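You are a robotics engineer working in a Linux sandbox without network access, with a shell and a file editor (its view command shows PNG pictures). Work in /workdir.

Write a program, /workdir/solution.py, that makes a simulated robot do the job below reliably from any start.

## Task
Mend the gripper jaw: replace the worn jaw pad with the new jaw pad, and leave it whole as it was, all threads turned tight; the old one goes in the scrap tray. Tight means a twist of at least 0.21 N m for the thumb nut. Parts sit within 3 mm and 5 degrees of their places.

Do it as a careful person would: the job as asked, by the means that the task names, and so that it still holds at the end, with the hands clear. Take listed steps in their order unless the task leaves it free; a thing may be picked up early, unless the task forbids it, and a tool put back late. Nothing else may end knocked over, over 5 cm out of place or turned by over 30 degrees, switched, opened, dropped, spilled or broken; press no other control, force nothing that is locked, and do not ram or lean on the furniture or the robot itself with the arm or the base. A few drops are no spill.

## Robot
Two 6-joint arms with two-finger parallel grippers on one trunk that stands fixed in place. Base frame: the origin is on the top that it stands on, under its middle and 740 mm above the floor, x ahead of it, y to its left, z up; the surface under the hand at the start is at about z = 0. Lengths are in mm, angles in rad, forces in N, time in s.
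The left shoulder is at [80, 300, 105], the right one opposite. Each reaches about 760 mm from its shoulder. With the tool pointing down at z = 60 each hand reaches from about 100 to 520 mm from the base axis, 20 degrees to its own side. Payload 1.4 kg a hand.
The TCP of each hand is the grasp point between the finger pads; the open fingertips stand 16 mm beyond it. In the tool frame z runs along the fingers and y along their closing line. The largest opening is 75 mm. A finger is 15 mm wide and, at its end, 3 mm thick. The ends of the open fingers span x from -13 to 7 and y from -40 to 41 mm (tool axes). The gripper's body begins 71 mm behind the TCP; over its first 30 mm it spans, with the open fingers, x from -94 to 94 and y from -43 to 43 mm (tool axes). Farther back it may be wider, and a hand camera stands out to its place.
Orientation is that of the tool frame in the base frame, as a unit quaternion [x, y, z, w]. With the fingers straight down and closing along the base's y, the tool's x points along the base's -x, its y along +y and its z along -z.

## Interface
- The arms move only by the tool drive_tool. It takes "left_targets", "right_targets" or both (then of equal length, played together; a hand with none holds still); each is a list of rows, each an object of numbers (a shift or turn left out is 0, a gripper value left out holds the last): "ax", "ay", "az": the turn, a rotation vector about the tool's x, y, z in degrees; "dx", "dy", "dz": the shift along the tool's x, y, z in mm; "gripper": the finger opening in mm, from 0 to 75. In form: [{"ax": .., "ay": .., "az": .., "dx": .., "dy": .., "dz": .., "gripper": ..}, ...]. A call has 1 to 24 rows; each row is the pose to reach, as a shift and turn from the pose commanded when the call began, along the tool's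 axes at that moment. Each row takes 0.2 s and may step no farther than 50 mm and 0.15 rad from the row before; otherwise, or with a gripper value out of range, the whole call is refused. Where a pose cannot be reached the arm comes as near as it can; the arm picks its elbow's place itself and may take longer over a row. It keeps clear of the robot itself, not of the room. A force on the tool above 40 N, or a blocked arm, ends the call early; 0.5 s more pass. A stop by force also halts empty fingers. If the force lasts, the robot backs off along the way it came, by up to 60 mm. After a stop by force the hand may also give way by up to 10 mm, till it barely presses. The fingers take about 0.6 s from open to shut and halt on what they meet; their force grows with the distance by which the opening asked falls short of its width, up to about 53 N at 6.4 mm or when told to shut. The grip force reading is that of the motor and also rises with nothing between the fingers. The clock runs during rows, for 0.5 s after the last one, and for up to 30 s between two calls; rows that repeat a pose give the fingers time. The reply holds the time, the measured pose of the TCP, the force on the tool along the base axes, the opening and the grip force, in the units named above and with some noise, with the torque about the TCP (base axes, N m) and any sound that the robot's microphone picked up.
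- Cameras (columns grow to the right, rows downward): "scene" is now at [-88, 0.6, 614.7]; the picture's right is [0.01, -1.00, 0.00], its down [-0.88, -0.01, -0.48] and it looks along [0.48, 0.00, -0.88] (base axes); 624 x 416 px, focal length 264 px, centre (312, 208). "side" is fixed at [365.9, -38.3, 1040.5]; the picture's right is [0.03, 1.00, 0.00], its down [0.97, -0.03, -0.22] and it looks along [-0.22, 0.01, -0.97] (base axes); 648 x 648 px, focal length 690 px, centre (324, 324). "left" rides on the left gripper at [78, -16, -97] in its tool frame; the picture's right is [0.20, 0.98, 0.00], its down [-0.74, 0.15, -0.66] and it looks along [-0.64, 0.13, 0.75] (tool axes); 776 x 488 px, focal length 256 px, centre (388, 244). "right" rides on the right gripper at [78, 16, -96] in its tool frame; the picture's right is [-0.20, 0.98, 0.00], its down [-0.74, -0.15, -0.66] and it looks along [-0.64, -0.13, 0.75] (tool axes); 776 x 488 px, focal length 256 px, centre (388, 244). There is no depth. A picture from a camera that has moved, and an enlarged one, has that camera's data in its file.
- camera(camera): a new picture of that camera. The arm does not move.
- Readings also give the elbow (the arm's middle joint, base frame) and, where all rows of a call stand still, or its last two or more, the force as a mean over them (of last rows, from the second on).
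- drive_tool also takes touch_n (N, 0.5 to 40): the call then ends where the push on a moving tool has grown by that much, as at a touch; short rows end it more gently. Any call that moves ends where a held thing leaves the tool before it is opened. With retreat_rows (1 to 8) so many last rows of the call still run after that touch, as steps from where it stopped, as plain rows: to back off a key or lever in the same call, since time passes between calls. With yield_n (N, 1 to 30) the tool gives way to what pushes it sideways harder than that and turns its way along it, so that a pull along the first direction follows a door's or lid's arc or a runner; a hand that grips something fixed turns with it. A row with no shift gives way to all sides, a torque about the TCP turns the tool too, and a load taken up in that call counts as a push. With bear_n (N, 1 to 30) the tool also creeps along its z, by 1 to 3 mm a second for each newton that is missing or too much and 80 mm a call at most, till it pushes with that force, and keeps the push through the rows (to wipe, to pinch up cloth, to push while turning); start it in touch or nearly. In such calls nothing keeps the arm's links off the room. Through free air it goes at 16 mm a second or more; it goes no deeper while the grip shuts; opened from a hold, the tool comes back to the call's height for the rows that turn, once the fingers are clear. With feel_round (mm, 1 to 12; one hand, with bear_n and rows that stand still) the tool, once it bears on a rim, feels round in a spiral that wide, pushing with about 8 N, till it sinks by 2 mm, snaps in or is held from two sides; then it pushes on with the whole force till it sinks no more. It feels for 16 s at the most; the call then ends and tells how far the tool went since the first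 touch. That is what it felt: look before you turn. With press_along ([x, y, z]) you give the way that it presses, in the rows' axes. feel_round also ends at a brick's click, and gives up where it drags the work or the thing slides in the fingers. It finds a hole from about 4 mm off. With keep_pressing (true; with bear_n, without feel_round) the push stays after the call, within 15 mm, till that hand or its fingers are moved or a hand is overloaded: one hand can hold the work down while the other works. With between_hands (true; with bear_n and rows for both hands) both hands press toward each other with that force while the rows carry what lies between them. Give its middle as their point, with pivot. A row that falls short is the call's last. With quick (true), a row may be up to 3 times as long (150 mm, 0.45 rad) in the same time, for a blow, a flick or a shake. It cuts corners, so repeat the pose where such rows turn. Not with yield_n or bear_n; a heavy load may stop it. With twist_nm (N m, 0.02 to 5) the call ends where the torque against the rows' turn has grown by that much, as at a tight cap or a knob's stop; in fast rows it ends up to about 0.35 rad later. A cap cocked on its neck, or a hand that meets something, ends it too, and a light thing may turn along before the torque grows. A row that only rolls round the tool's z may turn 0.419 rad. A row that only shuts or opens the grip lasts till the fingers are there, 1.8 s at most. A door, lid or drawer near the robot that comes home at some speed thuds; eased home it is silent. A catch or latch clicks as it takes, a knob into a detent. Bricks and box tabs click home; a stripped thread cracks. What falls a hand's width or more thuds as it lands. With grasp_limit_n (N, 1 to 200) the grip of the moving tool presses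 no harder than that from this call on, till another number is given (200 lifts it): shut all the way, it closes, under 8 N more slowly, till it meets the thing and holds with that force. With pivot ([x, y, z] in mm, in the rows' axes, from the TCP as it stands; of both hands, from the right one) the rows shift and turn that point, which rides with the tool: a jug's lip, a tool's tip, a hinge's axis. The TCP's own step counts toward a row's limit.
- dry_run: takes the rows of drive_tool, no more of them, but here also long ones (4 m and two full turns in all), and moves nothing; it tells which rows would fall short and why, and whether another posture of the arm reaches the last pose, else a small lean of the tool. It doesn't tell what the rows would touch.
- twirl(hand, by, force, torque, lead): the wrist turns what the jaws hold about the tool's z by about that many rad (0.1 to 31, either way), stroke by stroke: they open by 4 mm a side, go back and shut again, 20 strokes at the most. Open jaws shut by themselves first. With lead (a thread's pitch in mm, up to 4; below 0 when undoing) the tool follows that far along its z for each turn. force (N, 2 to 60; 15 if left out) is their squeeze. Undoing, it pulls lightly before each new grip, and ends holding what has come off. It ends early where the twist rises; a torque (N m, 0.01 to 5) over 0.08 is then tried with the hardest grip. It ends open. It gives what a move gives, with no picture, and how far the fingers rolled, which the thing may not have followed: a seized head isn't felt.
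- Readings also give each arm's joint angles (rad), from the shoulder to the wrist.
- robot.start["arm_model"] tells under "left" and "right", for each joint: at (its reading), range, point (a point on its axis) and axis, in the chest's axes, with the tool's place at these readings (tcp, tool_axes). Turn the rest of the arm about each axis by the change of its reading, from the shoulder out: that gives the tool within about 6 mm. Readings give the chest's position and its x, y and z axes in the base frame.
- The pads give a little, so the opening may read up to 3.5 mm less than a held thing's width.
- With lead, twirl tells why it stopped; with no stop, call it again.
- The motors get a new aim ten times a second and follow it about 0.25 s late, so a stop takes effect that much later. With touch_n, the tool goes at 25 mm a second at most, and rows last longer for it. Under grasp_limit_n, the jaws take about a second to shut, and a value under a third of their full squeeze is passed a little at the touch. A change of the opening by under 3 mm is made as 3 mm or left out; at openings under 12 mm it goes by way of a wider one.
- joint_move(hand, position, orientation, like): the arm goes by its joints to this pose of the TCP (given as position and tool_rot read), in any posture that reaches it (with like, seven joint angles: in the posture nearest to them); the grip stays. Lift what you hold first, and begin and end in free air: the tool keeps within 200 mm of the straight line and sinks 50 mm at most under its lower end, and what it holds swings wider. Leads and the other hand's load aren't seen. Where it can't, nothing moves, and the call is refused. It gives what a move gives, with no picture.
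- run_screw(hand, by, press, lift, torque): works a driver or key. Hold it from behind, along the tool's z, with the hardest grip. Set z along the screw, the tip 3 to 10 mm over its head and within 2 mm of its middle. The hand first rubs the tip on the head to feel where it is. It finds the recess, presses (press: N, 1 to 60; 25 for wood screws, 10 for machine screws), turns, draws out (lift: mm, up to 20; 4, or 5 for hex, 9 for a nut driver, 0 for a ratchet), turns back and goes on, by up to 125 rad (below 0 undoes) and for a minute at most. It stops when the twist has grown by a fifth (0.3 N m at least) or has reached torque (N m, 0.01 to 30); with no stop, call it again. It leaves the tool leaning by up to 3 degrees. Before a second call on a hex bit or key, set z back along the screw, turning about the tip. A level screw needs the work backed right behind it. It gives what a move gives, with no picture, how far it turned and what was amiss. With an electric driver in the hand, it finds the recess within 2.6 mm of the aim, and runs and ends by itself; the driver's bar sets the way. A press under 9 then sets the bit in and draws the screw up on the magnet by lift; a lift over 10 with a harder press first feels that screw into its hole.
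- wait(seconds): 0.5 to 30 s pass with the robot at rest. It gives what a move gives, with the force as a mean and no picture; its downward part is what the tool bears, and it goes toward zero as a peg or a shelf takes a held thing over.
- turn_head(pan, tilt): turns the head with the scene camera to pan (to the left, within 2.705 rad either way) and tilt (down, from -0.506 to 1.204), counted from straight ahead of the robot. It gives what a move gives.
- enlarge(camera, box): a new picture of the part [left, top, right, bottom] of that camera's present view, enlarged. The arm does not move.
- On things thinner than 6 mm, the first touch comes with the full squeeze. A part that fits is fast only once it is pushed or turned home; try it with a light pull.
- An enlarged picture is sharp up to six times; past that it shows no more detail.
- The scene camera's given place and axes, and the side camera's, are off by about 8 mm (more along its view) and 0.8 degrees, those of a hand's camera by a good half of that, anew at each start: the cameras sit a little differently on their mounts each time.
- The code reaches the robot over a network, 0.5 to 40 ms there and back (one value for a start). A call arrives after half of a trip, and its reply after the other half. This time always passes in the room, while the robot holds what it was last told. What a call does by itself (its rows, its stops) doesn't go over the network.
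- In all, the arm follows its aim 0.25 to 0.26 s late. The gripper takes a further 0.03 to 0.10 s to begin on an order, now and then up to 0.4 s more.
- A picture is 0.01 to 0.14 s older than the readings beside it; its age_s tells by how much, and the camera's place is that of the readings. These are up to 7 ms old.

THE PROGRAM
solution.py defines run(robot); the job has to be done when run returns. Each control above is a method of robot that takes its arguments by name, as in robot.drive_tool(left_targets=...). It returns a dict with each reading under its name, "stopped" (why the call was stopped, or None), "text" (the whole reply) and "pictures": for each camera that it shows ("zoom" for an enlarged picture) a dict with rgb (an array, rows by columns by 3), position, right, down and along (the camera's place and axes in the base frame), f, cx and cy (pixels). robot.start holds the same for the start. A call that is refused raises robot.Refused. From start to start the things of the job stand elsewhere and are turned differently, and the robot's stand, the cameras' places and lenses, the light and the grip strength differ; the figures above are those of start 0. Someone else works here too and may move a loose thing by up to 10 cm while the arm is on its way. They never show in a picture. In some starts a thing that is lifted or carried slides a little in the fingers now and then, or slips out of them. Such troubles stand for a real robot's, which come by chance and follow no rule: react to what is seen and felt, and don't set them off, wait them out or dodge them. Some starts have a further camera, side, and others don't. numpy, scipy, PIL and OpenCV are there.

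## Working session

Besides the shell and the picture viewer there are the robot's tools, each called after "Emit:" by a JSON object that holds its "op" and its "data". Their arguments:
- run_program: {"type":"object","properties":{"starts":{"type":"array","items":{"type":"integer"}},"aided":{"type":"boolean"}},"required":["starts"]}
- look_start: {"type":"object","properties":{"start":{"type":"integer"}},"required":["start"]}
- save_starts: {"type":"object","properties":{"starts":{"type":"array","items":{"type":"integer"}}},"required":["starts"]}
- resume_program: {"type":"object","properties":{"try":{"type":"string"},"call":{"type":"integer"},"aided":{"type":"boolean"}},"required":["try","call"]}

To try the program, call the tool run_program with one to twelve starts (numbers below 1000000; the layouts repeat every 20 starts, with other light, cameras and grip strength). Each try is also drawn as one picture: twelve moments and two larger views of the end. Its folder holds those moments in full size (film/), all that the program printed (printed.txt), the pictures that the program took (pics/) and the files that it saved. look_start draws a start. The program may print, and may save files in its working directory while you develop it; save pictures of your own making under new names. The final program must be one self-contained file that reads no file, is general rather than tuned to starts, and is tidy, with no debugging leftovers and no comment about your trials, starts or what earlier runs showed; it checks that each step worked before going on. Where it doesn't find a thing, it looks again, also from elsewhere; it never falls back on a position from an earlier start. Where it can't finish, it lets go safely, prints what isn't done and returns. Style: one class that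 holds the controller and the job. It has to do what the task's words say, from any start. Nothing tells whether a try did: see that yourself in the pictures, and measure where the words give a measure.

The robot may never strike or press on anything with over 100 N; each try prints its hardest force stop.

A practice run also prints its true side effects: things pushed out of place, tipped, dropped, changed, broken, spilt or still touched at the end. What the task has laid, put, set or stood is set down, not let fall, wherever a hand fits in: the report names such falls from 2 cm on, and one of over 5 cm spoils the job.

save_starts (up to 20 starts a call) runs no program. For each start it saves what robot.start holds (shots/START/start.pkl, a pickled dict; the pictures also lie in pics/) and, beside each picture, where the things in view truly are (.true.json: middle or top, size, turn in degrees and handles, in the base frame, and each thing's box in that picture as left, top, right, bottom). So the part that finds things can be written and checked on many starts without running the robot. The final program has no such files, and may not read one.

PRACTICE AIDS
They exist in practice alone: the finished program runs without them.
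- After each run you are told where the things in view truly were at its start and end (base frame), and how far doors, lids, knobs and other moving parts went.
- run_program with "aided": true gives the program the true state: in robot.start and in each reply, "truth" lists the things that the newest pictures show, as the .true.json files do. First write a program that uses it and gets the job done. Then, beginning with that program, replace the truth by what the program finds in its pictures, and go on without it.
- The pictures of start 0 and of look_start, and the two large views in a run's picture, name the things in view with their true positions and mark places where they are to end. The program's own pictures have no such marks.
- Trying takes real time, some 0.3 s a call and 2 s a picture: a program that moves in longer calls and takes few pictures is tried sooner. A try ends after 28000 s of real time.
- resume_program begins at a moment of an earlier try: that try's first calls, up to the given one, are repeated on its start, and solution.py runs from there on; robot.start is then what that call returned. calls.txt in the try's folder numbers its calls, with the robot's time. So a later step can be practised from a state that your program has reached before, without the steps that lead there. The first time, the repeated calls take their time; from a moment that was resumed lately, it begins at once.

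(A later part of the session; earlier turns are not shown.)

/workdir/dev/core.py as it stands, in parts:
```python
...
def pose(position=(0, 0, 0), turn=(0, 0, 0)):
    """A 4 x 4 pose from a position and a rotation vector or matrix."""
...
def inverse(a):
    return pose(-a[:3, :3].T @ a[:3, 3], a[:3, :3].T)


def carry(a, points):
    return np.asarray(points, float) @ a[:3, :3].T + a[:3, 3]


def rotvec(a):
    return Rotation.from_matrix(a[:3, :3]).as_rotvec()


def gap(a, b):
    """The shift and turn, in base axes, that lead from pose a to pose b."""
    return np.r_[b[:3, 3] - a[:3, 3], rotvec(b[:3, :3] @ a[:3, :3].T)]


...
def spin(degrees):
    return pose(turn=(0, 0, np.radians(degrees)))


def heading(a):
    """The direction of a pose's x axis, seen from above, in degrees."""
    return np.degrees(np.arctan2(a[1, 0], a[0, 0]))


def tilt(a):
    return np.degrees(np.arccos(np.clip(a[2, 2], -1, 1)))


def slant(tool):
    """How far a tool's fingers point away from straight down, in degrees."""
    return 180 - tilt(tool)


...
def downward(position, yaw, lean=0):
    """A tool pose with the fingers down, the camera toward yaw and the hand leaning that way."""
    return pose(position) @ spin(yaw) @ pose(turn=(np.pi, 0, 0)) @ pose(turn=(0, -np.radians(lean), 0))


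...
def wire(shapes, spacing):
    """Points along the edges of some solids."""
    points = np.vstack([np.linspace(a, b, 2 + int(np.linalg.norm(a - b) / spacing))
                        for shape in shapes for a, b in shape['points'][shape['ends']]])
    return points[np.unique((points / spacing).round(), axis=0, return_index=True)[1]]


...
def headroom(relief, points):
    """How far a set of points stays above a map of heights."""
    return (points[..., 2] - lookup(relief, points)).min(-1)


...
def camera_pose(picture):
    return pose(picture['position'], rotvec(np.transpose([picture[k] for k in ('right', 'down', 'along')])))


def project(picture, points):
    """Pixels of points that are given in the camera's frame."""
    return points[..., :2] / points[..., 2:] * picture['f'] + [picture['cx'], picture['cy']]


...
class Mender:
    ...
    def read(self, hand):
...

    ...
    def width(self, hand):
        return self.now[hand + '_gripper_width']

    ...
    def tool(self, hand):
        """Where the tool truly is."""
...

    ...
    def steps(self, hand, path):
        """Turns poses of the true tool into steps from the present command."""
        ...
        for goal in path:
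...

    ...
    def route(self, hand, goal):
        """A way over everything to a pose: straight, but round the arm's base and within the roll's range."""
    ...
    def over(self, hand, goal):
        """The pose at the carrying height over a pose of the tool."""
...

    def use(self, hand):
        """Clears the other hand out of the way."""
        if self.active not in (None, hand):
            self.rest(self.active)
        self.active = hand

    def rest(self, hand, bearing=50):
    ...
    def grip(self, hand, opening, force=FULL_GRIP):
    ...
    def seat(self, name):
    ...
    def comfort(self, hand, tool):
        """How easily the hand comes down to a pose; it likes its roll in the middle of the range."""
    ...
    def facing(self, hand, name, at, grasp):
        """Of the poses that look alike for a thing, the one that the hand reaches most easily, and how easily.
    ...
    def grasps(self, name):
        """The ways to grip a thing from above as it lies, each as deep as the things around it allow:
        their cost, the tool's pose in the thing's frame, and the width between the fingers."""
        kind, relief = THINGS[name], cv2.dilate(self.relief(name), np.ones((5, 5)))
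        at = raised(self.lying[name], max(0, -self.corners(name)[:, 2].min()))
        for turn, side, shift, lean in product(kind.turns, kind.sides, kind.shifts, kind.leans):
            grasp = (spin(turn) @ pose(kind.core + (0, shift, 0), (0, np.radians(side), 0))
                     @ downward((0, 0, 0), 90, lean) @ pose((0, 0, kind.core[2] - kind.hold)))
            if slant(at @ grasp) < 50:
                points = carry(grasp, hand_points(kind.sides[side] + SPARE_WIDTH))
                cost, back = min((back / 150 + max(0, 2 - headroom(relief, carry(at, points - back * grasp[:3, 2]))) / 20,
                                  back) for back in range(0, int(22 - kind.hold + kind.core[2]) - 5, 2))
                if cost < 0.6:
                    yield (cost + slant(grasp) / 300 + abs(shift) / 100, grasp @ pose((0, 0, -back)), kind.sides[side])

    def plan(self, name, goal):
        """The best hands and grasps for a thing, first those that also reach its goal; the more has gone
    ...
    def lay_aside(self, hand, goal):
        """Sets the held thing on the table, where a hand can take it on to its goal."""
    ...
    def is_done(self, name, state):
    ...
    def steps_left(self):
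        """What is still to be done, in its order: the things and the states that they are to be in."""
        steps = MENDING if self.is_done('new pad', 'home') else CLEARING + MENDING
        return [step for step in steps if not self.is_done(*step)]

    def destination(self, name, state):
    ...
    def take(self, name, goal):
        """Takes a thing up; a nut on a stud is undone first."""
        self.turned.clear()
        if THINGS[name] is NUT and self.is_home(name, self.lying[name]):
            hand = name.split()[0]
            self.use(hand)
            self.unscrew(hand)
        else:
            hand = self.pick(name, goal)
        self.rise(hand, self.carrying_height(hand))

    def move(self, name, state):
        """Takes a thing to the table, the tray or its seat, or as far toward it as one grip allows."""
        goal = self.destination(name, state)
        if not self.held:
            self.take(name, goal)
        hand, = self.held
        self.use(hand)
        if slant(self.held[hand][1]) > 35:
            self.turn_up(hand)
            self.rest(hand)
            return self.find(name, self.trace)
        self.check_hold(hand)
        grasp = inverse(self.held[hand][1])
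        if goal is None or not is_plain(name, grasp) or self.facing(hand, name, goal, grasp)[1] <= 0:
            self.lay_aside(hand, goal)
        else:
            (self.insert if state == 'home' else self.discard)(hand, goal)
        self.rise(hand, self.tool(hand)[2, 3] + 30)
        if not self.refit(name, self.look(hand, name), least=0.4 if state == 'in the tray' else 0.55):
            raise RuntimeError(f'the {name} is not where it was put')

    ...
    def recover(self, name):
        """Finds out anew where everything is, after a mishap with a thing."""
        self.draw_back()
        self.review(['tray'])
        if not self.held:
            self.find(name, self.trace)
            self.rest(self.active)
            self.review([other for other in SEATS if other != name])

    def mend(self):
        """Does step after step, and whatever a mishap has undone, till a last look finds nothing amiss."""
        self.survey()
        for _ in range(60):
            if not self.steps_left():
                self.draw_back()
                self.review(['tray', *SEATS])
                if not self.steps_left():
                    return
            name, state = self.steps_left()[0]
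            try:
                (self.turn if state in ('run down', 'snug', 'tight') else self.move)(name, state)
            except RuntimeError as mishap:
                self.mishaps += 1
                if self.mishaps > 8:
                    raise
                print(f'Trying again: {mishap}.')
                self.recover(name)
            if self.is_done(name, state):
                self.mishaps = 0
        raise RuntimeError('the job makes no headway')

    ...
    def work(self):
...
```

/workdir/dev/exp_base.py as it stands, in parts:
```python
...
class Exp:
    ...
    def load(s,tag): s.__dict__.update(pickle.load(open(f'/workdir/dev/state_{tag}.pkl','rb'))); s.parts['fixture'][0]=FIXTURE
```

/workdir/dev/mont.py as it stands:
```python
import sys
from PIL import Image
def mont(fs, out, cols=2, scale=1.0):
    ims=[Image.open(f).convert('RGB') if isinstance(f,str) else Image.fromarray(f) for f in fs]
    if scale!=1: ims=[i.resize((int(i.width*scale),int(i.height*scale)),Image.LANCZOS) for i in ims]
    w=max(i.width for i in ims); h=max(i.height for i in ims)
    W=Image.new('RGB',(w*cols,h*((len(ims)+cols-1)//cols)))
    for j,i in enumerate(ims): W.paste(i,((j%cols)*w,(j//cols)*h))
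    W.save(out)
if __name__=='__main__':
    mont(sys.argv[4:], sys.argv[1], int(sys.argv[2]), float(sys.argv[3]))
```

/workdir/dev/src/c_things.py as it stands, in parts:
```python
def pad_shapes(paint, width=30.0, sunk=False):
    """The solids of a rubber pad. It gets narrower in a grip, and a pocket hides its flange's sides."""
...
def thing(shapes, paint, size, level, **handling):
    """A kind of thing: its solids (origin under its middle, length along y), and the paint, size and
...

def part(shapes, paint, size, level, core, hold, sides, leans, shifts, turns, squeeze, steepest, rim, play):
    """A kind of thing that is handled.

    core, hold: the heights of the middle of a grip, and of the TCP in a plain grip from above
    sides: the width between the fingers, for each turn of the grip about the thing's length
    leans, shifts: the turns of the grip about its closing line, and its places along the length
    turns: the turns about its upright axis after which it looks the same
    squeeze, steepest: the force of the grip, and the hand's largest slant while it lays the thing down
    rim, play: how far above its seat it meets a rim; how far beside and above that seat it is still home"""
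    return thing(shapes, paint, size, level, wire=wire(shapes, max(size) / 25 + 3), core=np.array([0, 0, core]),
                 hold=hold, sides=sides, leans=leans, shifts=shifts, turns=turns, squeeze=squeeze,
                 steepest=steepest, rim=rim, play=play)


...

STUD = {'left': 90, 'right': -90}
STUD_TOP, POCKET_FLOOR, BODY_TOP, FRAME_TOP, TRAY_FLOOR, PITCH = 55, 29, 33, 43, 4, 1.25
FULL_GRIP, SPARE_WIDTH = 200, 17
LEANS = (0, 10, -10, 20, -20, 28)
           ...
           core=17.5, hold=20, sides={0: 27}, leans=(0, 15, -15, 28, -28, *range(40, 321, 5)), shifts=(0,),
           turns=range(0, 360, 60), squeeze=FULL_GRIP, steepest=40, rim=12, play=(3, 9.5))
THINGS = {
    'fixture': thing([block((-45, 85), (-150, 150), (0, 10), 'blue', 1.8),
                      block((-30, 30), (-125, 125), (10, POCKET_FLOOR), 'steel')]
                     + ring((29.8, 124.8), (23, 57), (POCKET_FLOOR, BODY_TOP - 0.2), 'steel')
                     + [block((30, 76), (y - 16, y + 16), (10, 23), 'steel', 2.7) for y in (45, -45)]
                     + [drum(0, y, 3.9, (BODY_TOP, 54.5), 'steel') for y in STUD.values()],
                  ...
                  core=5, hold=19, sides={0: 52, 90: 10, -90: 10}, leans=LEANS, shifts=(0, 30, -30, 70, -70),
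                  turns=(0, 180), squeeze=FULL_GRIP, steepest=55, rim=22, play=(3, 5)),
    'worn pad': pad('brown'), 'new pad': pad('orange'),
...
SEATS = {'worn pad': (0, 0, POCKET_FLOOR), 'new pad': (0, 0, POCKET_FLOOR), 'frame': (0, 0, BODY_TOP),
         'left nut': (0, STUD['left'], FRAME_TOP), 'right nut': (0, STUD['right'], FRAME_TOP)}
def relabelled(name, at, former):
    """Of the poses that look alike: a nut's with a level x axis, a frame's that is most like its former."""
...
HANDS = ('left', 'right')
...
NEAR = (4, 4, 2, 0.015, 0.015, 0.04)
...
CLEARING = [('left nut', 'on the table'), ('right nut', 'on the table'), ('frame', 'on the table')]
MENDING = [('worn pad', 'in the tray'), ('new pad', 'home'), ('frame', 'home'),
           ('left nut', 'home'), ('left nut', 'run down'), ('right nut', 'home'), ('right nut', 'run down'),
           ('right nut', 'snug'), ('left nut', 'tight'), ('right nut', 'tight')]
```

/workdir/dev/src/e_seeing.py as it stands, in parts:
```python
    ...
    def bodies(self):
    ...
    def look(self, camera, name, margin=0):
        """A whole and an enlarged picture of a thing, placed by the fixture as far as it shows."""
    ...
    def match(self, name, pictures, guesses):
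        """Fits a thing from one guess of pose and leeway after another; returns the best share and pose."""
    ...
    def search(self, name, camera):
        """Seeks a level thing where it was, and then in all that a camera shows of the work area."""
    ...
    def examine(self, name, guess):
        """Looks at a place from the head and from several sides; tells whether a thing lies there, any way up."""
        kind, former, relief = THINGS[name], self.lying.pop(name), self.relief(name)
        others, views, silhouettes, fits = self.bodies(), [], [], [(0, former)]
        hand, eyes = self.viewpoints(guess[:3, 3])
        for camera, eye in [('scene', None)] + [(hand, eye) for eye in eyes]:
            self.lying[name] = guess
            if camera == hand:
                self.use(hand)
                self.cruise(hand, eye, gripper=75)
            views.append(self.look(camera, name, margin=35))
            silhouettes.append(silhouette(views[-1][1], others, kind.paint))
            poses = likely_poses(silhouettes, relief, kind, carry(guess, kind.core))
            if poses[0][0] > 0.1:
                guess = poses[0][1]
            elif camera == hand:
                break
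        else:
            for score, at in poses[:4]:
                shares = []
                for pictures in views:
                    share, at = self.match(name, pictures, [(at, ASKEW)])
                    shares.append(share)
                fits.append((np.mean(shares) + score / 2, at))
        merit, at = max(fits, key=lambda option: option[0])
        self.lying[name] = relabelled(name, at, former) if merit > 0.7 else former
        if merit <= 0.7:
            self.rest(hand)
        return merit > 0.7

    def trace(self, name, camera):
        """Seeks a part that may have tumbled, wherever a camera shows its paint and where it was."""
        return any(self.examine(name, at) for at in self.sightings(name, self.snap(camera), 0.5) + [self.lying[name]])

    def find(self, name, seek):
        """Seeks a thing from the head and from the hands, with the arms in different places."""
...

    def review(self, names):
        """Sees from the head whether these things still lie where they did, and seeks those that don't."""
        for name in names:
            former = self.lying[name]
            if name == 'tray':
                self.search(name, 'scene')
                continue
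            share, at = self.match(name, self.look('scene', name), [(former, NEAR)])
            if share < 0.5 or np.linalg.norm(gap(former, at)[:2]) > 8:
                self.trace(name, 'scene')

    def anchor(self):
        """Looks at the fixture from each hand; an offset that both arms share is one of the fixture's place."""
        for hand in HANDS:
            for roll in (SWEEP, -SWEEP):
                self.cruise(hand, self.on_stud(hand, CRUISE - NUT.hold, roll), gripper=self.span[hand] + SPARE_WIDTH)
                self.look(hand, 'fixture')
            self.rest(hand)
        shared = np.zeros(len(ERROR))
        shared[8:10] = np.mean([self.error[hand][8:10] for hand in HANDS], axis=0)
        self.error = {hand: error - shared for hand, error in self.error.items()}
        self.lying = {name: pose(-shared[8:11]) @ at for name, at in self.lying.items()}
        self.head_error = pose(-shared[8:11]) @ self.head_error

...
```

```bash
cd /workdir/dev/src && python - <<'E'
def sub(f, old, new, cnt=1):
    s=open(f).read()
    assert s.count(old)>=1, (f, old[:60])
    if cnt==1: assert s.count(old)==1, (f, old[:60], s.count(old))
    open(f,'w').write(s.replace(old,new))
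s=open('c_things.py').read()
a=s.index('def part('); b=s.index("STUD = {")
s=s[:a]+'''def part(shapes, paint, size, level, core, **handling):
    """A kind of thing that is handled.

    core, hold: the heights of the middle of a grip, and of the TCP in a plain grip from above
    sides: the width between the fingers, for each turn of the grip about the thing's length
    leans, shifts: the turns of the grip about its closing line, and its places along the length
    spare: how much shallower than a plain one a grip may be
    turns: the turns about its upright axis after which the thing looks the same
    squeeze, steepest: the force of the grip, and the hand's largest slant while it lays the thing down
    rim, play: how far above its seat it meets a rim; how far beside and above that seat it is still home"""
    return thing(shapes, paint, size, level, wire=wire(shapes, max(size) / 25 + 3), core=np.array([0, 0, core]),
                 **handling)


def pad(paint):
    return part(pad_shapes(paint), paint, (44, 112), 12, core=13, hold=22.5,
                sides={0: 29, 90: 25, -90: 25, 180: 43}, leans=LEANS, shifts=(0, 39, -39), spare=10,
                turns=(0, 180), squeeze=35, steepest=55, rim=4, play=(1.9, 3.3))


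'''+s[b:]
s=s.replace("turns=range(0, 360, 60), squeeze","spare=12, turns=range(0, 360, 60), squeeze").replace("                  turns=(0, 180), squeeze=FULL_GRIP","                  spare=2, turns=(0, 180), squeeze=FULL_GRIP")
open('c_things.py','w').write(s)
sub('f_handling.py', '''                cost, back = min((back / 150 + max(0, 2 - headroom(relief, carry(at, points - back * grasp[:3, 2]))) / 20,
                                  back) for back in range(0, int(22 - kind.hold + kind.core[2]) - 5, 2))
                if cost < 0.6:
                    yield (cost + slant(grasp) / 300 + abs(shift) / 100, grasp @ pose((0, 0, -back)), kind.sides[side])
''','''                backs = np.arange(0, kind.spare + 1, 2)
                room = headroom(relief, carry(at, points - backs[:, None, None] * grasp[:3, 2]))
                costs = backs / 150 + np.maximum(0, 2 - room) / 20
                if costs.min() < 0.6:
                    yield (costs.min() + slant(grasp) / 300 + abs(shift) / 100,
                           grasp @ pose((0, 0, -backs[costs.argmin()])), kind.sides[side])
''')
sub('h_job.py', "        self.turned.clear()\n", "        self.turned = {step for step in self.turned if step[0] != name}\n")
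sub('h_job.py', '''        steps = MENDING if self.is_done('new pad', 'home') else CLEARING + MENDING
        return [step for step in steps if not self.is_done(*step)]
''','''        clearing = (CLEARING if not self.is_done('new pad', 'home')
                    else CLEARING[:2] if not self.is_done('frame', 'home') else [])
        return [step for step in clearing + MENDING if not self.is_done(*step)]
''')
sub('h_job.py', "            self.rest(self.active)\n            self.review([other", "            self.review([other")
sub('h_job.py', '''                self.review(['tray', *SEATS])
                if not self.steps_left():
''','''                unseen = self.review(['tray', *SEATS])
                if unseen:
                    raise RuntimeError(f'the {unseen[0]} is not seen in the last look')
                if not self.steps_left():
''')
sub('h_job.py', '''            self.rest(hand)
            return self.find(name, self.trace)
''','''            return self.find(name, self.trace)
''')
s=open('e_seeing.py').read()
a=s.index('    def review(self'); b=s.index('    def anchor(self')
s=s[:a]+'''    def is_there(self, name):
        """Whether the head sees a part where it was."""
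        former = self.lying[name]
        share, at = self.match(name, self.look('scene', name), [(former, NEAR)])
        return share > 0.5 and np.linalg.norm(gap(former, at)[:2]) < 8

    def review(self, names):
        """Sees whether these things still lie where they did, and seeks the others; returns those not seen."""
        self.use(None)
        return [name for name in names if not (self.search(name, 'scene') if name == 'tray'
                                               else self.is_there(name) or self.trace(name, 'scene'))]

'''+s[b:]
s=s.replace('''        self.lying[name] = relabelled(name, at, former) if merit > 0.7 else former
        if merit <= 0.7:
            self.rest(hand)
        return merit > 0.7
''','''        self.lying[name] = relabelled(name, at, former) if merit > 0.7 else former
        self.use(None)
        return merit > 0.7
''')
s=s.replace('''        return any(self.examine(name, at) for at in''','''        self.use(None)
        return any(self.examine(name, at) for at in''')
open('e_seeing.py','w').write(s)
E
cd ..; cat > shim.py <<'E'


# ======== development shim ========
import pickle, time, sys, traceback, os
np.set_printoptions(precision=2, suppress=True, linewidth=190)
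_fit = fit; _likely = likely_poses; _sil = silhouette
_log = open('log.txt', 'w', buffering=1)
def log(*a): print(*a, file=_log)
TRUE = {'frame': 'clamp frame', 'worn pad': 'worn jaw pad', 'new pad': 'new jaw pad', 'left nut': 'thumb nut', 'right nut': 'thumb nut', 'tray': 'scrap tray'}
DEV = None
def pack(p):
    return {k: (cv2.imencode('.jpg', v, [1, 96])[1] if k == 'rgb' else {h: (DEV.width(h), x[1]) for h, x in v.items()} if k == 'hands' else v) for k, v in p.items() if k != 'blurred'}
def centre(name, at): return carry(at, (0, 0, 13 if 'pad' in name else THINGS[name].points[:, 2].max() / 2))
def fit(pictures, bodies, moving, frame, sigma):
    m, sh, db = _fit(pictures, bodies, moving, frame, sigma)
    e = gap(frame, m @ frame); at = m @ bodies[moving[0]][1]
    extra = ''
    if moving[0] in TRUE and DEV:
        c = centre(moving[0], at)
        extra = f' centre {c} tilt {tilt(at):.0f} {np.degrees(at[:2,2])} yaw {heading(at):.1f} {DEV.truth(moving[0], c)}'
    log(f'      [{DEV.n}:{DEV.k}] {sys._getframe(2).f_code.co_name} fit {moving[0]} share {sh:.2f} moved {e[:3]} {np.degrees(e[3:])}{extra}')
    if DEV.keep and (DEV.keep > 1 or moving[0] != 'fixture'):
        pickle.dump(([pack(p) for p in pictures], {k: (v[1], DEV.width(k) if k in HANDS else None) for k, v in bodies.items()}, moving, frame, sigma, m, sh, DEV.tr),
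                    open(f'fit_{DEV.n:04d}_{DEV.k}_{moving[0].replace(" ", "_")}.pkl', 'wb'))
    DEV.k += 1
    return m, sh, db
def silhouette(picture, bodies, paint):
    DEV.views.append(pack(picture)); return _sil(picture, bodies, paint)
def likely_poses(silhouettes, relief, kind, near):
    t = time.process_time(); r = _likely(silhouettes, relief, kind, near)
    log(f'      likely {time.process_time()-t:.1f}s near {near}', ' | '.join(f'{sc:.2f} {carry(at, kind.core).round()} t{tilt(at):.0f}' for sc, at in r))
    return r
class Dev(Mender):
    keep = 1; drops = {}; chance = 0
    def __init__(s, robot, state=None):
        global DEV
        DEV = s; s.n = 0; s.k = 0; s.tr = None; s.views = []; s.rng = np.random.default_rng(int(abs(robot.start['left_position'][0]) * 1000 + abs(robot.start['right_position'][2]) * 10)); s.dropped = {}
        if state:
            s.__dict__.update(pickle.load(open(state, 'rb'))); s.robot = robot
            if 'left_position' in robot.start: s.now = robot.start
        else: super().__init__(robot)
    def truth(s, name, c=None):
        t = s.tr; t = t['things'] if isinstance(t, dict) else t
        l = [(x['centre'], x['yaw'], x['tilt']) for x in t or [] if x['name'] == TRUE[name]]
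        if c is not None and l: l = min(l, key=lambda x: np.linalg.norm(np.array(x[0]) - c))
        return f'TRUE {l}' if l else ''
    def call(s, control, **kw):
        s.n += 1; s.k = 0
        r = super().call(control, **kw)
        if r.get('truth'): s.tr = r['truth']
        if control not in ('camera', 'enlarge'):
            h = 'left' if 'left_targets' in kw else 'right' if 'right_targets' in kw else kw.get('hand', s.active or 'left')
            rows = kw.get(h + '_targets', []); opt = {k: v for k, v in kw.items() if not k.endswith('_targets')}
            if rows and 'gripper' in rows[-1]: opt['g'] = rows[-1]['gripper']
            ex = ' | '.join(l[:150] for l in r['text'].split('\n') if l and not l.startswith(('left_', 'right_', 'chest', 'head', 't:', 'left joints', 'right joints')))
            if 'left_position' in r:
                t = s.tool(h); fr = sys._getframe(1); names = []
                while fr and len(names) < 4:
                    if fr.f_code.co_name not in ('rows', 'follow', 'call', '<genexpr>', '<lambda>'): names.append(fr.f_code.co_name)
                    fr = fr.f_back
                log(f'{s.n} t{r["t"]:.0f} {"<".join(names[:3])} {h[0]} x{len(rows)} {opt or ""} at {t[:3,3]} yaw {heading(t):.0f} sl {slant(t):.0f} F {r[h+"_force"]} M {r[h+"_moment"]} w {r[h+"_gripper_width"]} {ex}')
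            else: log(s.n, control, ex)
        return r
    def mark(s, tag):
        d = {k: v for k, v in s.__dict__.items() if k not in ('robot', 'views')}; d['now'] = dict(s.now, pictures=None)
        pickle.dump(d, open(f'state_{s.n}.pkl', 'wb')); log(f'#### {tag} at call {s.n}')
    def move(s, name, state):
        s.mark(f'move {name} {state}'); return super().move(name, state)
    def turn(s, name, state):
        s.mark(f'turn {name} {state}'); super().turn(name, state); log('>>>> drag', s.drag)
    def approach(s, hand, name, grasp, margin):
        t = s.lying[name] @ grasp
        log(f'>>>> grasp {name} {hand} margin {margin} span {s.span[hand]} at {grasp[:3,3]} slant {slant(grasp):.0f} tool slant {slant(t):.0f} z {t[:3,2]} ease {s.comfort(hand, t):.2f}')
        return super().approach(hand, name, grasp, margin)
    def recover(s, name):
        log('!!!! mishap', name, sys.exc_info()[1]); s.mark('mishap')
        super().recover(name)
    def examine(s, name, guess):
        s.views = []; lying = dict(s.lying); r = super().examine(name, guess); at = s.lying[name]; c = centre(name, at)
        log(f'>>>> examine [{s.n}] {name} {r} guess {guess[:2,3].round()} centre {c} tilt {tilt(at):.0f} yaw {heading(at):.0f} {s.truth(name, c)}')
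        pickle.dump((name, guess, lying, s.views, r, at, s.tr), open(f'exam_{s.n:04d}.pkl', 'wb')); return r
    def anchor(s):
        a = s.lying['fixture'][:2, 3].copy(); super().anchor(); log('>>>> anchor', a, s.lying['fixture'][:2, 3], s.truth('frame'), s.error['left'][8:10])
    def bring(s, hand, goal):
        name, offset = s.held[hand]
        if s.dropped.get(name, 0) < s.drops.get(name, 0) and s.rng.random() < s.chance:
            s.dropped[name] = s.dropped.get(name, 0) + 1
            path = s.route(hand, s.over(hand, s.facing(hand, name, goal, inverse(offset))[0] @ inverse(offset)))[:20]
            k = s.rng.integers(len(path)); rows = []
            for i, st in enumerate(s.steps(hand, path[:k + 2])):
                rows.append(dict(zip(('dx', 'dy', 'dz', 'ax', 'ay', 'az'), np.r_[st[:3, 3], np.degrees(rotvec(st))].tolist()), **({'gripper': 75} if i >= k - 1 else {})))
            try: s.call('drive_tool', **{hand + '_targets': rows})
            except RuntimeError: s.grip(hand, 75)
            raise RuntimeError(f'TEST DROP at row {k} of {len(path)}')
        return super().bring(hand, goal)
E
cat > x12.py <<'E'
def run(robot):
    s=Dev(robot); s.drops={'left nut':1,'right nut':1,'frame':1,'worn pad':1,'new pad':1}; s.chance=0.8
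    try: s.work()
    except Exception: log(traceback.format_exc()); raise
    log('END', s.tr)
E
python - <<'E'
s=open('/workdir/solution.py').read()
E
cat > mk.sh <<'E'
#!/bin/bash
# mk.sh [experiment file]: builds solution.py, with the shim if an experiment is given
cd /workdir/dev; cat src/[a-z]_*.py > core.py
if [ -n "$1" ]; then cat core.py shim.py "$1" > ../solution.py; else cp core.py ../solution.py; fi
python -m py_compile ../solution.py
E
./mk.sh x12.py; cat spots.py; python -m pyflakes core.py 2>&1 | head
```

```text
import pickle,json,glob,time,sys
from core import *
from mont import mont
np.set_printoptions(precision=2, suppress=True, linewidth=170)
class R: pass
ims=[]
for k in range(20):
    r=R(); r.start=pickle.load(open(f'/workdir/shots/{k}/start.pkl','rb')); m=Mender(r)
    t=json.load(open(glob.glob(f'/workdir/shots/{k}/pics/*scene.true.json')[0])); t=t['things'] if isinstance(t,dict) else t
    T={x['name']:x for x in t}
    m.lying['fixture']=pose((*T['clamp frame']['centre'][:2],0))
    m.lying.update({n:m.seat(n) for n in SEATS})
    m.lying['tray']=pose((*T['scrap tray']['centre'][:2],0)); m.lying['new pad']=pose((*T['new jaw pad']['centre'][:2],0))@spin(T['new jaw pad']['yaw']-90)
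    out=[]; t0=time.time()
    for n in ('left nut','right nut','frame'):
        if n=='frame': hand,start,g=m.plan(n,None)[0]
        else: hand,g=n.split()[0],downward((0,0,20),90)
        del m.lying[n]; m.lying[n]=s=m.free_spot(n,{hand:g}); out.append(f'{hand[0]} {s[:2,3]} {heading(s):.0f} e{m.facing(hand,n,s,g)[1]:.2f}')
    for n,w in (('worn pad','tray'),('new pad','seat')):
        goal=m.destination(n,w); hand,start,g=m.plan(n,goal)[0]; out.append(f'{hand[0]} sh{g[1,3]:.0f} ln{tilt(g)-180:.0f} e{m.facing(hand,n,start,g)[1]:.2f}/{m.facing(hand,n,goal,g)[1]:.2f}')
    print(k,m.lying['fixture'][:2,3],' | '.join(out),f'{time.time()-t0:.0f}s')
    im=np.full((260,500,3),230,np.uint8); P=lambda p:np.int32(np.c_[250-p[:,1]/2,240-p[:,0]/2])
    for n in m.lying: cv2.fillConvexPoly(im,cv2.convexHull(P(m.corners(n))),PAINTS[THINGS[n].paint])
    for x in t:
        if 'leaf' in x['name'] or 'sheet' in x['name']: cv2.circle(im,tuple(P(np.array([x['centre']]))[0].tolist()),20,(0,0,255))
    for b in ((0,0),m.base('left'),m.base('right')): cv2.circle(im,tuple(P(np.array([b]))[0].tolist()),20,(0,0,0))
    cv2.putText(im,str(k),(5,20),0,.7,(0,0,0),2); ims.append(im)
mont(ims,'/tmp/a.png',4,.7)
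python3.13: No module named pyflakes
```

```bash
cd /workdir/dev; cat > spots.py <<'E'
import pickle,json,glob,time,sys
from core import *
from mont import mont
np.set_printoptions(precision=2, suppress=True, linewidth=170)
class R: pass
def setup(k):
    r=R(); r.start=pickle.load(open(f'/workdir/shots/{k}/start.pkl','rb')); m=Mender(r)
    t=json.load(open(glob.glob(f'/workdir/shots/{k}/pics/*scene.true.json')[0])); t=t['things'] if isinstance(t,dict) else t
    T={x['name']:x for x in t}
    m.lying['fixture']=pose((*T['clamp frame']['centre'][:2],0))
    m.lying.update({n:m.seat(n) for n in SEATS})
    m.lying['tray']=pose((*T['scrap tray']['centre'][:2],0)); m.lying['new pad']=pose((*T['new jaw pad']['centre'][:2],0))@spin(T['new jaw pad']['yaw']-90)
    m.bring=lambda hand,goal:m.facing(hand,m.held[hand][0],goal,inverse(m.held[hand][1]))[0]
    def sd(hand,goal): m.lying[m.held.pop(hand)[0]]=goal
    m.set_down=sd
    return m
def desc(g): return f'g{g[:3,3].round()} sl{slant(g):.0f}'
if __name__=='__main__':
  for k in map(int,sys.argv[1:]):
    m=setup(k); out=[]; t0=time.time()
    for n in ('left nut','right nut','frame'):
        if n=='frame': hand,g,sp=m.plan(n,None)[0]
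        else: hand,g=n.split()[0],downward((0,0,20),90)
        del m.lying[n]; m.held[hand]=(n,inverse(g)); m.lay_aside(hand,None); s=m.lying[n]; out.append(f'{hand[0]} {s[:2,3]} {heading(s):.0f} e{m.facing(hand,n,s,g)[1]:.2f}')
    for n,w in (('worn pad','in the tray'),('new pad','home'),('frame','home'),('left nut','home'),('right nut','home')):
        goal=m.destination(n,w); hand,g,sp=m.plan(n,goal)[0]; out.append(f'{n[0]}:{hand[0]} {desc(g)} e{m.comfort(hand,m.lying[n]@g):.2f}/{m.facing(hand,n,goal,g)[1]:.2f}'); m.lying[n]=goal
    print(k,m.lying['fixture'][:2,3],' | '.join(out),f'{time.time()-t0:.0f}s')
E
python spots.py 0 1 2 3 4 5 6 7 8 9 & python spots.py 10 11 12 13 14 15 16 17 18 19 > /tmp/b.txt; wait; cat /tmp/b.txt
```

```text
0 [250. -30.] l [160. 140.] 120 e0.35 | r [ 170. -200.] 60 e0.35 | r [140. -20.] 0 e0.31 | w:r g[ 0. -0. 22.] sl0 e0.36/0.35 | n:l g[ 0. -2. 22.] sl10 e0.36/0.36 | f:r g[ 0. -0. 19.] sl0 e0.31/0.36 | l:l g[-0.  0. 20.] sl0 e0.35/0.35 | r:r g[-0.  0. 20.] sl0 e0.35/0.36 11s
1 [300.  20.] l [200. 140.] 60 e0.36 | r [ 200. -160.] 180 e0.36 | l [130. -20.] 0 e0.33 | w:r g[ 0. -2. 24.] sl10 e0.36/0.35 | n:l g[-0.  0. 22.] sl0 e0.36/0.29 | f:l g[-0.  0. 19.] sl0 e0.33/0.29 | l:l g[-0.  0. 20.] sl0 e0.36/0.35 | r:r g[-0.  0. 20.] sl0 e0.36/0.34 12s
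2 [250. -30.] l [160. 140.] 120 e0.35 | r [ 170. -200.] 60 e0.35 | r [140. -20.] 0 e0.31 | w:r g[ 0. -0. 22.] sl0 e0.36/0.35 | n:l g[-0.  2. 22.] sl10 e0.35/0.36 | f:r g[ 0. -0. 19.] sl0 e0.31/0.36 | l:l g[-0.  0. 20.] sl0 e0.35/0.35 | r:r g[-0.  0. 20.] sl0 e0.35/0.36 10s
3 [250. -30.] l [160. 140.] 120 e0.35 | r [ 170. -200.] 60 e0.35 | r [140. -20.] 0 e0.31 | w:r g[ 0. -0. 22.] sl0 e0.36/0.35 | n:l g[ 0. -2. 22.] sl10 e0.36/0.36 | f:r g[ 0. -0. 19.] sl0 e0.31/0.36 | l:l g[-0.  0. 20.] sl0 e0.35/0.35 | r:r g[-0.  0. 20.] sl0 e0.35/0.36 11s
4 [300.  20.] l [200. 200.] 120 e0.35 | r [ 200. -160.] 180 e0.36 | l [190.  20.] 0 e0.36 | w:r g[ 0. -2. 24.] sl10 e0.36/0.35 | n:l g[-0.  0. 22.] sl0 e0.31/0.29 | f:l g[-0.  0. 19.] sl0 e0.36/0.29 | l:l g[-0.  0. 20.] sl0 e0.35/0.35 | r:r g[-0.  0. 20.] sl0 e0.36/0.34 12s
5 [250.  70.] l [200. 280.] 0 e0.31 | r [ 150. -120.] 120 e0.36 | l [150.  20.] 0 e0.36 | w:r g[ 0. -2. 24.] sl10 e0.36/0.35 | n:l g[ 0. -0. 32.] sl0 e0.31/0.36 | f:l g[-0.  0. 19.] sl0 e0.36/0.36 | l:l g[-0.  0. 20.] sl0 e0.31/0.36 | r:r g[-0.  0. 20.] sl0 e0.36/0.34 10s
6 [300. -80.] l [200.  60.] 60 e0.36 | r [ 200. -260.] 180 e0.35 | r [ 190. -100.] 0 e0.36 | w:r g[ 0. -0. 22.] sl0 e0.36/0.35 | n:r g[-0.  3. 22.] sl20 e0.36/0.36 | f:r g[ 0. -0. 19.] sl0 e0.36/0.36 | l:l g[-0.  0. 20.] sl0 e0.36/0.30 | r:r g[-0.  0. 20.] sl0 e0.35/0.36 11s
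7 [200.  70.] l [200. 280.] 0 e0.32 | r [ 100. -120.] 120 e0.36 | l [310. 360.] 180 e0.35 | w:r g[ 0. -2. 24.] sl10 e0.36/0.35 | n:l g[-0. -2. 22.] sl10 e0.27/0.27 | f:l g[-0.  0. 19.] sl0 e0.35/0.36 | l:l g[-0.  0. 20.] sl0 e0.32/0.36 | r:r g[-0.  0. 20.] sl0 e0.36/0.35 11s
8 [250. -80.] l [150. 100.] 0 e0.36 | r [ 190. -260.] 180 e0.30 | r [150. -40.] 0 e0.36 | w:r g[ 0. -0. 22.] sl0 e0.36/0.35 | n:l g[ 0. -2. 22.] sl10 e0.18/0.36 | f:r g[ 0. -0. 19.] sl0 e0.36/0.36 | l:l g[-0.  0. 20.] sl0 e0.36/0.33 | r:r g[-0.  0. 20.] sl0 e0.30/0.36 11s
9 [300. 120.] l [200. 240.] 0 e0.34 | r [200. -60.] 120 e0.36 | l [200. 100.] 0 e0.36 | w:r g[ 0. -4. 24.] sl20 e0.36/0.35 | n:l g[ 0. -0. 22.] sl0 e0.30/0.36 | f:l g[-0.  0. 19.] sl0 e0.36/0.36 | l:l g[-0.  0. 20.] sl0 e0.34/0.36 | r:l g[-0.  0. 20.] sl0 e0.36/0.32 12s
10 [250. -30.] l [160. 140.] 120 e0.35 | r [ 170. -200.] 60 e0.35 | r [140. -20.] 0 e0.31 | w:r g[ 0. -0. 22.] sl0 e0.36/0.35 | n:l g[-0.  2. 22.] sl10 e0.36/0.36 | f:r g[ 0. -0. 19.] sl0 e0.31/0.36 | l:l g[-0.  0. 20.] sl0 e0.35/0.35 | r:r g[-0.  0. 20.] sl0 e0.35/0.36 11s
11 [200. -80.] l [100. 100.] 60 e0.36 | r [ 100. -120.] 120 e0.36 | r [ 310. -360.] 180 e0.35 | w:r g[ 0. -0. 22.] sl0 e0.36/0.35 | n:r g[ 0. -3. 22.] sl20 e0.36/0.36 | f:r g[ 0. -0. 21.] sl0 e0.35/0.36 | l:l g[-0.  0. 20.] sl0 e0.36/0.35 | r:r g[-0.  0. 20.] sl0 e0.36/0.36 11s
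12 [300.  20.] l [270. 220.] 60 e0.36 | r [ 200. -160.] 180 e0.36 | l [190.   0.] 0 e0.36 | w:r g[ 0. -2. 24.] sl10 e0.36/0.35 | n:l g[ 0. -0. 22.] sl0 e0.31/0.29 | f:l g[-0.  0. 19.] sl0 e0.36/0.29 | l:l g[-0.  0. 20.] sl0 e0.36/0.35 | r:r g[-0.  0. 20.] sl0 e0.36/0.34 12s
13 [300. -80.] l [230. 120.] 60 e0.36 | r [ 200. -260.] 180 e0.35 | r [ 190. -100.] 0 e0.36 | w:r g[ 0. -0. 22.] sl0 e0.36/0.35 | n:l g[-0.  3. 22.] sl20 e0.27/0.36 | f:r g[ 0. -0. 19.] sl0 e0.36/0.36 | l:l g[-0.  0. 20.] sl0 e0.36/0.30 | r:r g[-0.  0. 20.] sl0 e0.35/0.36 10s
14 [300.  20.] l [200. 200.] 120 e0.35 | r [ 200. -160.] 180 e0.36 | l [190.  20.] 0 e0.36 | w:r g[ 0. -2. 24.] sl10 e0.36/0.35 | n:l g[ 0. -0. 22.] sl0 e0.34/0.29 | f:l g[-0.  0. 19.] sl0 e0.36/0.29 | l:l g[-0.  0. 20.] sl0 e0.35/0.35 | r:r g[-0.  0. 20.] sl0 e0.36/0.34 12s
15 [250.  70.] l [200. 280.] 0 e0.31 | r [ 150. -120.] 120 e0.36 | l [150.  40.] 0 e0.36 | w:r g[ 0. -2. 24.] sl10 e0.36/0.35 | n:l g[ 0. -0. 22.] sl0 e0.36/0.36 | f:l g[-0.  0. 19.] sl0 e0.36/0.36 | l:l g[-0.  0. 20.] sl0 e0.31/0.36 | r:r g[-0.  0. 20.] sl0 e0.36/0.34 10s
16 [300. -80.] l [200. 100.] 60 e0.36 | r [ 200. -260.] 180 e0.35 | r [190. -80.] 0 e0.36 | w:r g[ 0. -0. 22.] sl0 e0.36/0.35 | n:l g[ 0. -2. 22.] sl10 e0.33/0.29 | f:r g[ 0. -0. 19.] sl0 e0.36/0.36 | l:l g[-0.  0. 20.] sl0 e0.36/0.30 | r:r g[-0.  0. 20.] sl0 e0.35/0.36 12s
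17 [300.  20.] l [200. 200.] 0 e0.35 | r [ 200. -160.] 180 e0.36 | l [190.  20.] 0 e0.36 | w:r g[ 0. -2. 24.] sl10 e0.36/0.35 | n:l g[ 0. -0. 22.] sl0 e0.28/0.29 | f:l g[-0.  0. 19.] sl0 e0.36/0.29 | l:l g[-0.  0. 20.] sl0 e0.35/0.35 | r:r g[-0.  0. 20.] sl0 e0.36/0.34 12s
18 [250. -30.] l [160. 140.] 120 e0.35 | r [ 170. -200.] 60 e0.35 | r [140. -20.] 0 e0.31 | w:r g[ 0. -0. 22.] sl0 e0.36/0.35 | n:l g[ 0. -2. 22.] sl10 e0.36/0.36 | f:r g[ 0. -0. 19.] sl0 e0.31/0.36 | l:l g[-0.  0. 20.] sl0 e0.35/0.35 | r:r g[-0.  0. 20.] sl0 e0.35/0.36 11s
19 [250. -30.] l [160. 140.] 120 e0.35 | r [ 170. -200.] 60 e0.35 | r [140. -20.] 0 e0.31 | w:r g[ 0. -0. 22.] sl0 e0.36/0.35 | n:l g[-0.  0. 22.] sl0 e0.32/0.25 | f:r g[ 0. -0. 19.] sl0 e0.31/0.36 | l:l g[-0.  0. 20.] sl0 e0.35/0.35 | r:r g[-0.  0. 20.] sl0 e0.35/0.36 11s
```

```bash
cd /workdir/dev; python - <<'E'
from spots import *
m=setup(5); st=m.robot.start
ims=[]
for cam in st['pictures']:
    if cam in('side','scene'):
        p=dict(st['pictures'][cam]); p['pose']=camera_pose(p); im=cv2.resize(p['rgb'],None,fx=1.5,fy=1.5)
        for x,y in map(m.base,HANDS):
            q=np.array([(x-50,y-120,0),(x-50,y+120,0),(x+70,y+120,0),(x+70,y-120,0)])
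            u=project(p,carry(inverse(p['pose']),q))*1.5
            cv2.polylines(im,[u.astype(np.int32)],True,(0,255,0),1)
        ims.append(im)
print(len(ims))
mont(ims,'/tmp/a.png',2,1)
E
```

```text
2
```

View /tmp/a.png

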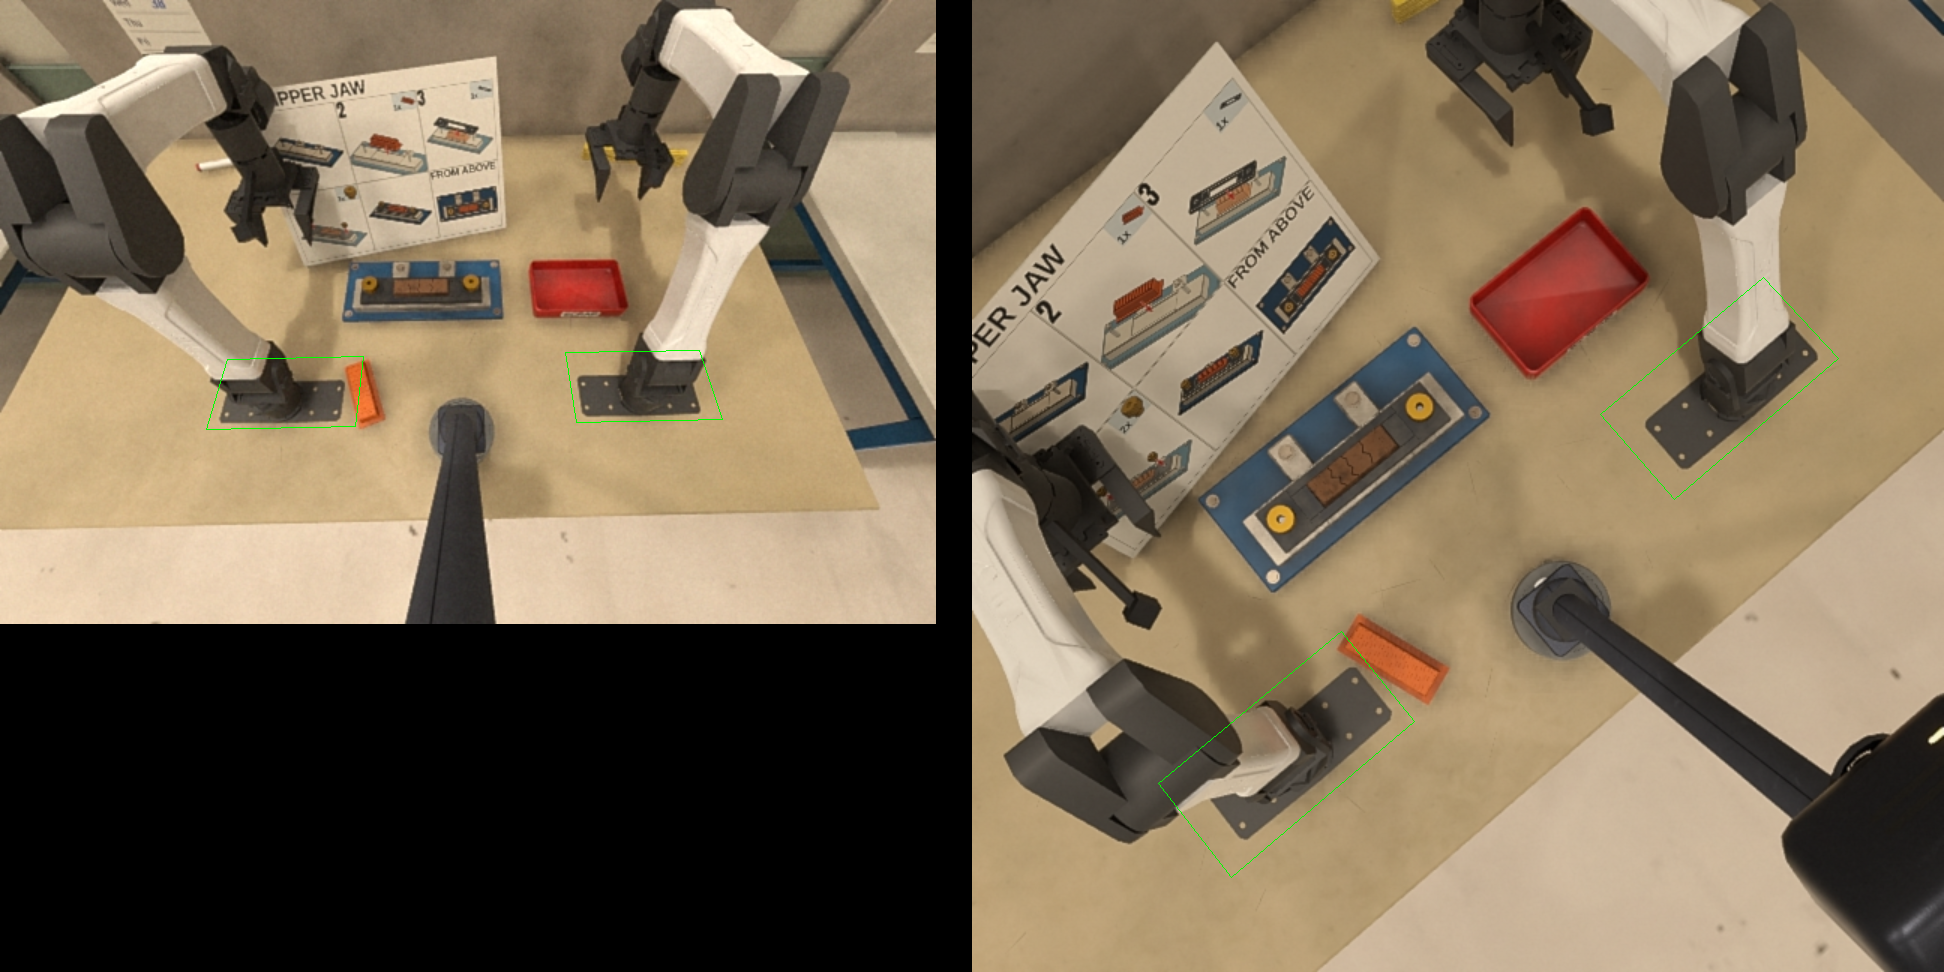

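```bash
cd /workdir/dev; python - <<'E'
import json,glob,numpy as np
for k in range(20):
    T={}
    for f in glob.glob(f'/workdir/shots/{k}/pics/*.true.json'):
        t=json.load(open(f)); t=t['things'] if isinstance(t,dict) else t
        T.update({x['name']:x for x in t})
    c=np.array(T['clamp frame']['centre']); c[2]=0
    print(k,c[:2],[(n[:14],(np.array(x['centre'])-c).round().tolist(),np.round(x['size']).tolist(),round(x['yaw']),round(x['tilt'])) for n,x in T.items() if not any(s in n for s in('pad','nut','frame','tray','gripper','jaw'))])
print(T.keys())
E
```

```text
0 [250. -30.] [('marker pen', [370.0, 470.0, 9.0], [135.0, 20.0, 18.0], -75, 0), ('leaflet', [205.0, 38.0, 133.0], [420.0, 193.0, 265.0], -86, 0), ('folding rule', [370.0, -480.0, 17.0], [235.0, 17.0, 34.0], -97, 0)]
1 [300.  20.] [('leaflet', [247.0, 46.0, 133.0], [420.0, 193.0, 265.0], -94, 0), ('folding rule', [370.0, -480.0, 17.0], [235.0, 17.0, 34.0], -97, 0), ('marker pen', [370.0, 470.0, 9.0], [135.0, 20.0, 18.0], -75, 0)]
2 [250. -30.] [('leaflet', [321.0, -114.0, 133.0], [420.0, 193.0, 265.0], -84, 0), ('marker pen', [370.0, 470.0, 9.0], [135.0, 20.0, 18.0], -75, 0), ('folding rule', [370.0, -480.0, 17.0], [235.0, 17.0, 34.0], -97, 0)]
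3 [250. -30.] [('marker pen', [370.0, 470.0, 9.0], [135.0, 20.0, 18.0], -75, 0), ('leaflet', [322.0, -25.0, 133.0], [420.0, 193.0, 265.0], -84, 0), ('folding rule', [370.0, -480.0, 17.0], [235.0, 17.0, 34.0], -97, 0)]
4 [300.  20.] [('leaflet', [236.0, -72.0, 133.0], [420.0, 193.0, 265.0], -82, 0), ('folding rule', [370.0, -480.0, 17.0], [235.0, 17.0, 34.0], -97, 0), ('marker pen', [370.0, 470.0, 9.0], [135.0, 20.0, 18.0], -75, 0)]
5 [250.  70.] [('leaflet', [218.0, 57.0, 133.0], [420.0, 193.0, 265.0], -77, 0), ('folding rule', [370.0, -480.0, 17.0], [235.0, 17.0, 34.0], -97, 0), ('marker pen', [370.0, 470.0, 9.0], [135.0, 20.0, 18.0], -75, 0)]
6 [300. -80.] [('marker pen', [370.0, 470.0, 9.0], [135.0, 20.0, 18.0], -75, 0), ('leaflet', [320.0, 45.0, 133.0], [420.0, 193.0, 265.0], -85, 0), ('folding rule', [370.0, -480.0, 17.0], [235.0, 17.0, 34.0], -97, 0)]
7 [200.  70.] [('leaflet', [305.0, 51.0, 133.0], [420.0, 193.0, 265.0], -82, 0), ('folding rule', [370.0, -480.0, 17.0], [235.0, 17.0, 34.0], -97, 0), ('marker pen', [370.0, 470.0, 9.0], [135.0, 20.0, 18.0], -75, 0)]
8 [250. -80.] [('marker pen', [370.0, 470.0, 9.0], [135.0, 20.0, 18.0], -75, 0), ('leaflet', [315.0, 23.0, 133.0], [420.0, 193.0, 265.0], -79, 0), ('folding rule', [370.0, -480.0, 17.0], [235.0, 17.0, 34.0], -97, 0)]
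9 [300. 120.] [('leaflet', [288.0, -36.0, 133.0], [420.0, 193.0, 265.0], -105, 0), ('folding rule', [370.0, -480.0, 17.0], [235.0, 17.0, 34.0], -97, 0), ('marker pen', [370.0, 470.0, 9.0], [135.0, 20.0, 18.0], -75, 0)]
10 [250. -30.] [('leaflet', [254.0, 126.0, 133.0], [420.0, 193.0, 265.0], -86, 0), ('marker pen', [370.0, 470.0, 9.0], [135.0, 20.0, 18.0], -75, 0), ('folding rule', [370.0, -480.0, 17.0], [235.0, 17.0, 34.0], -97, 0)]
11 [200. -80.] [('marker pen', [370.0, 470.0, 9.0], [135.0, 20.0, 18.0], -75, 0), ('leaflet', [296.0, 9.0, 133.0], [420.0, 193.0, 265.0], -109, 0), ('folding rule', [370.0, -480.0, 17.0], [235.0, 17.0, 34.0], -97, 0)]
12 [300.  20.] [('folding rule', [370.0, -480.0, 17.0], [235.0, 17.0, 34.0], -97, 0), ('leaflet', [283.0, -18.0, 133.0], [420.0, 193.0, 265.0], -105, 0), ('marker pen', [370.0, 470.0, 9.0], [135.0, 20.0, 18.0], -75, 0)]
13 [300. -80.] [('leaflet', [280.0, -73.0, 133.0], [420.0, 193.0, 265.0], -97, 0), ('marker pen', [370.0, 470.0, 9.0], [135.0, 20.0, 18.0], -75, 0), ('folding rule', [370.0, -480.0, 17.0], [235.0, 17.0, 34.0], -97, 0)]
14 [300.  20.] [('leaflet', [243.0, -101.0, 133.0], [420.0, 193.0, 265.0], -94, 0), ('folding rule', [370.0, -480.0, 17.0], [235.0, 17.0, 34.0], -97, 0), ('marker pen', [370.0, 470.0, 9.0], [135.0, 20.0, 18.0], -75, 0)]
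15 [250.  70.] [('leaflet', [290.0, 107.0, 133.0], [420.0, 193.0, 265.0], -73, 0), ('folding rule', [370.0, -480.0, 17.0], [235.0, 17.0, 34.0], -97, 0), ('marker pen', [370.0, 470.0, 9.0], [135.0, 20.0, 18.0], -75, 0)]
16 [300. -80.] [('leaflet', [249.0, 120.0, 133.0], [420.0, 193.0, 265.0], -100, 0), ('marker pen', [370.0, 470.0, 9.0], [135.0, 20.0, 18.0], -75, 0), ('folding rule', [370.0, -480.0, 17.0], [235.0, 17.0, 34.0], -97, 0)]
17 [300.  20.] [('leaflet', [211.0, -10.0, 133.0], [420.0, 193.0, 265.0], -94, 0), ('folding rule', [370.0, -480.0, 17.0], [235.0, 17.0, 34.0], -97, 0), ('marker pen', [370.0, 470.0, 9.0], [135.0, 20.0, 18.0], -75, 0)]
18 [250. -30.] [('marker pen', [370.0, 470.0, 9.0], [135.0, 20.0, 18.0], -75, 0), ('leaflet', [329.0, 76.0, 133.0], [420.0, 193.0, 265.0], -91, 0), ('folding rule', [370.0, -480.0, 17.0], [235.0, 17.0, 34.0], -97, 0)]
19 [250. -30.] [('marker pen', [370.0, 470.0, 9.0], [135.0, 20.0, 18.0], -75, 0), ('leaflet', [207.0, 6.0, 133.0], [420.0, 193.0, 265.0], -93, 0), ('folding rule', [370.0, -480.0, 17.0], [235.0, 17.0, 34.0], -97, 0)]
dict_keys(['new jaw pad', 'clamp frame', 'thumb nut', 'worn jaw pad', 'jaw scrap', 'scrap tray', 'marker pen', 'leaflet', 'folding rule'])
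```

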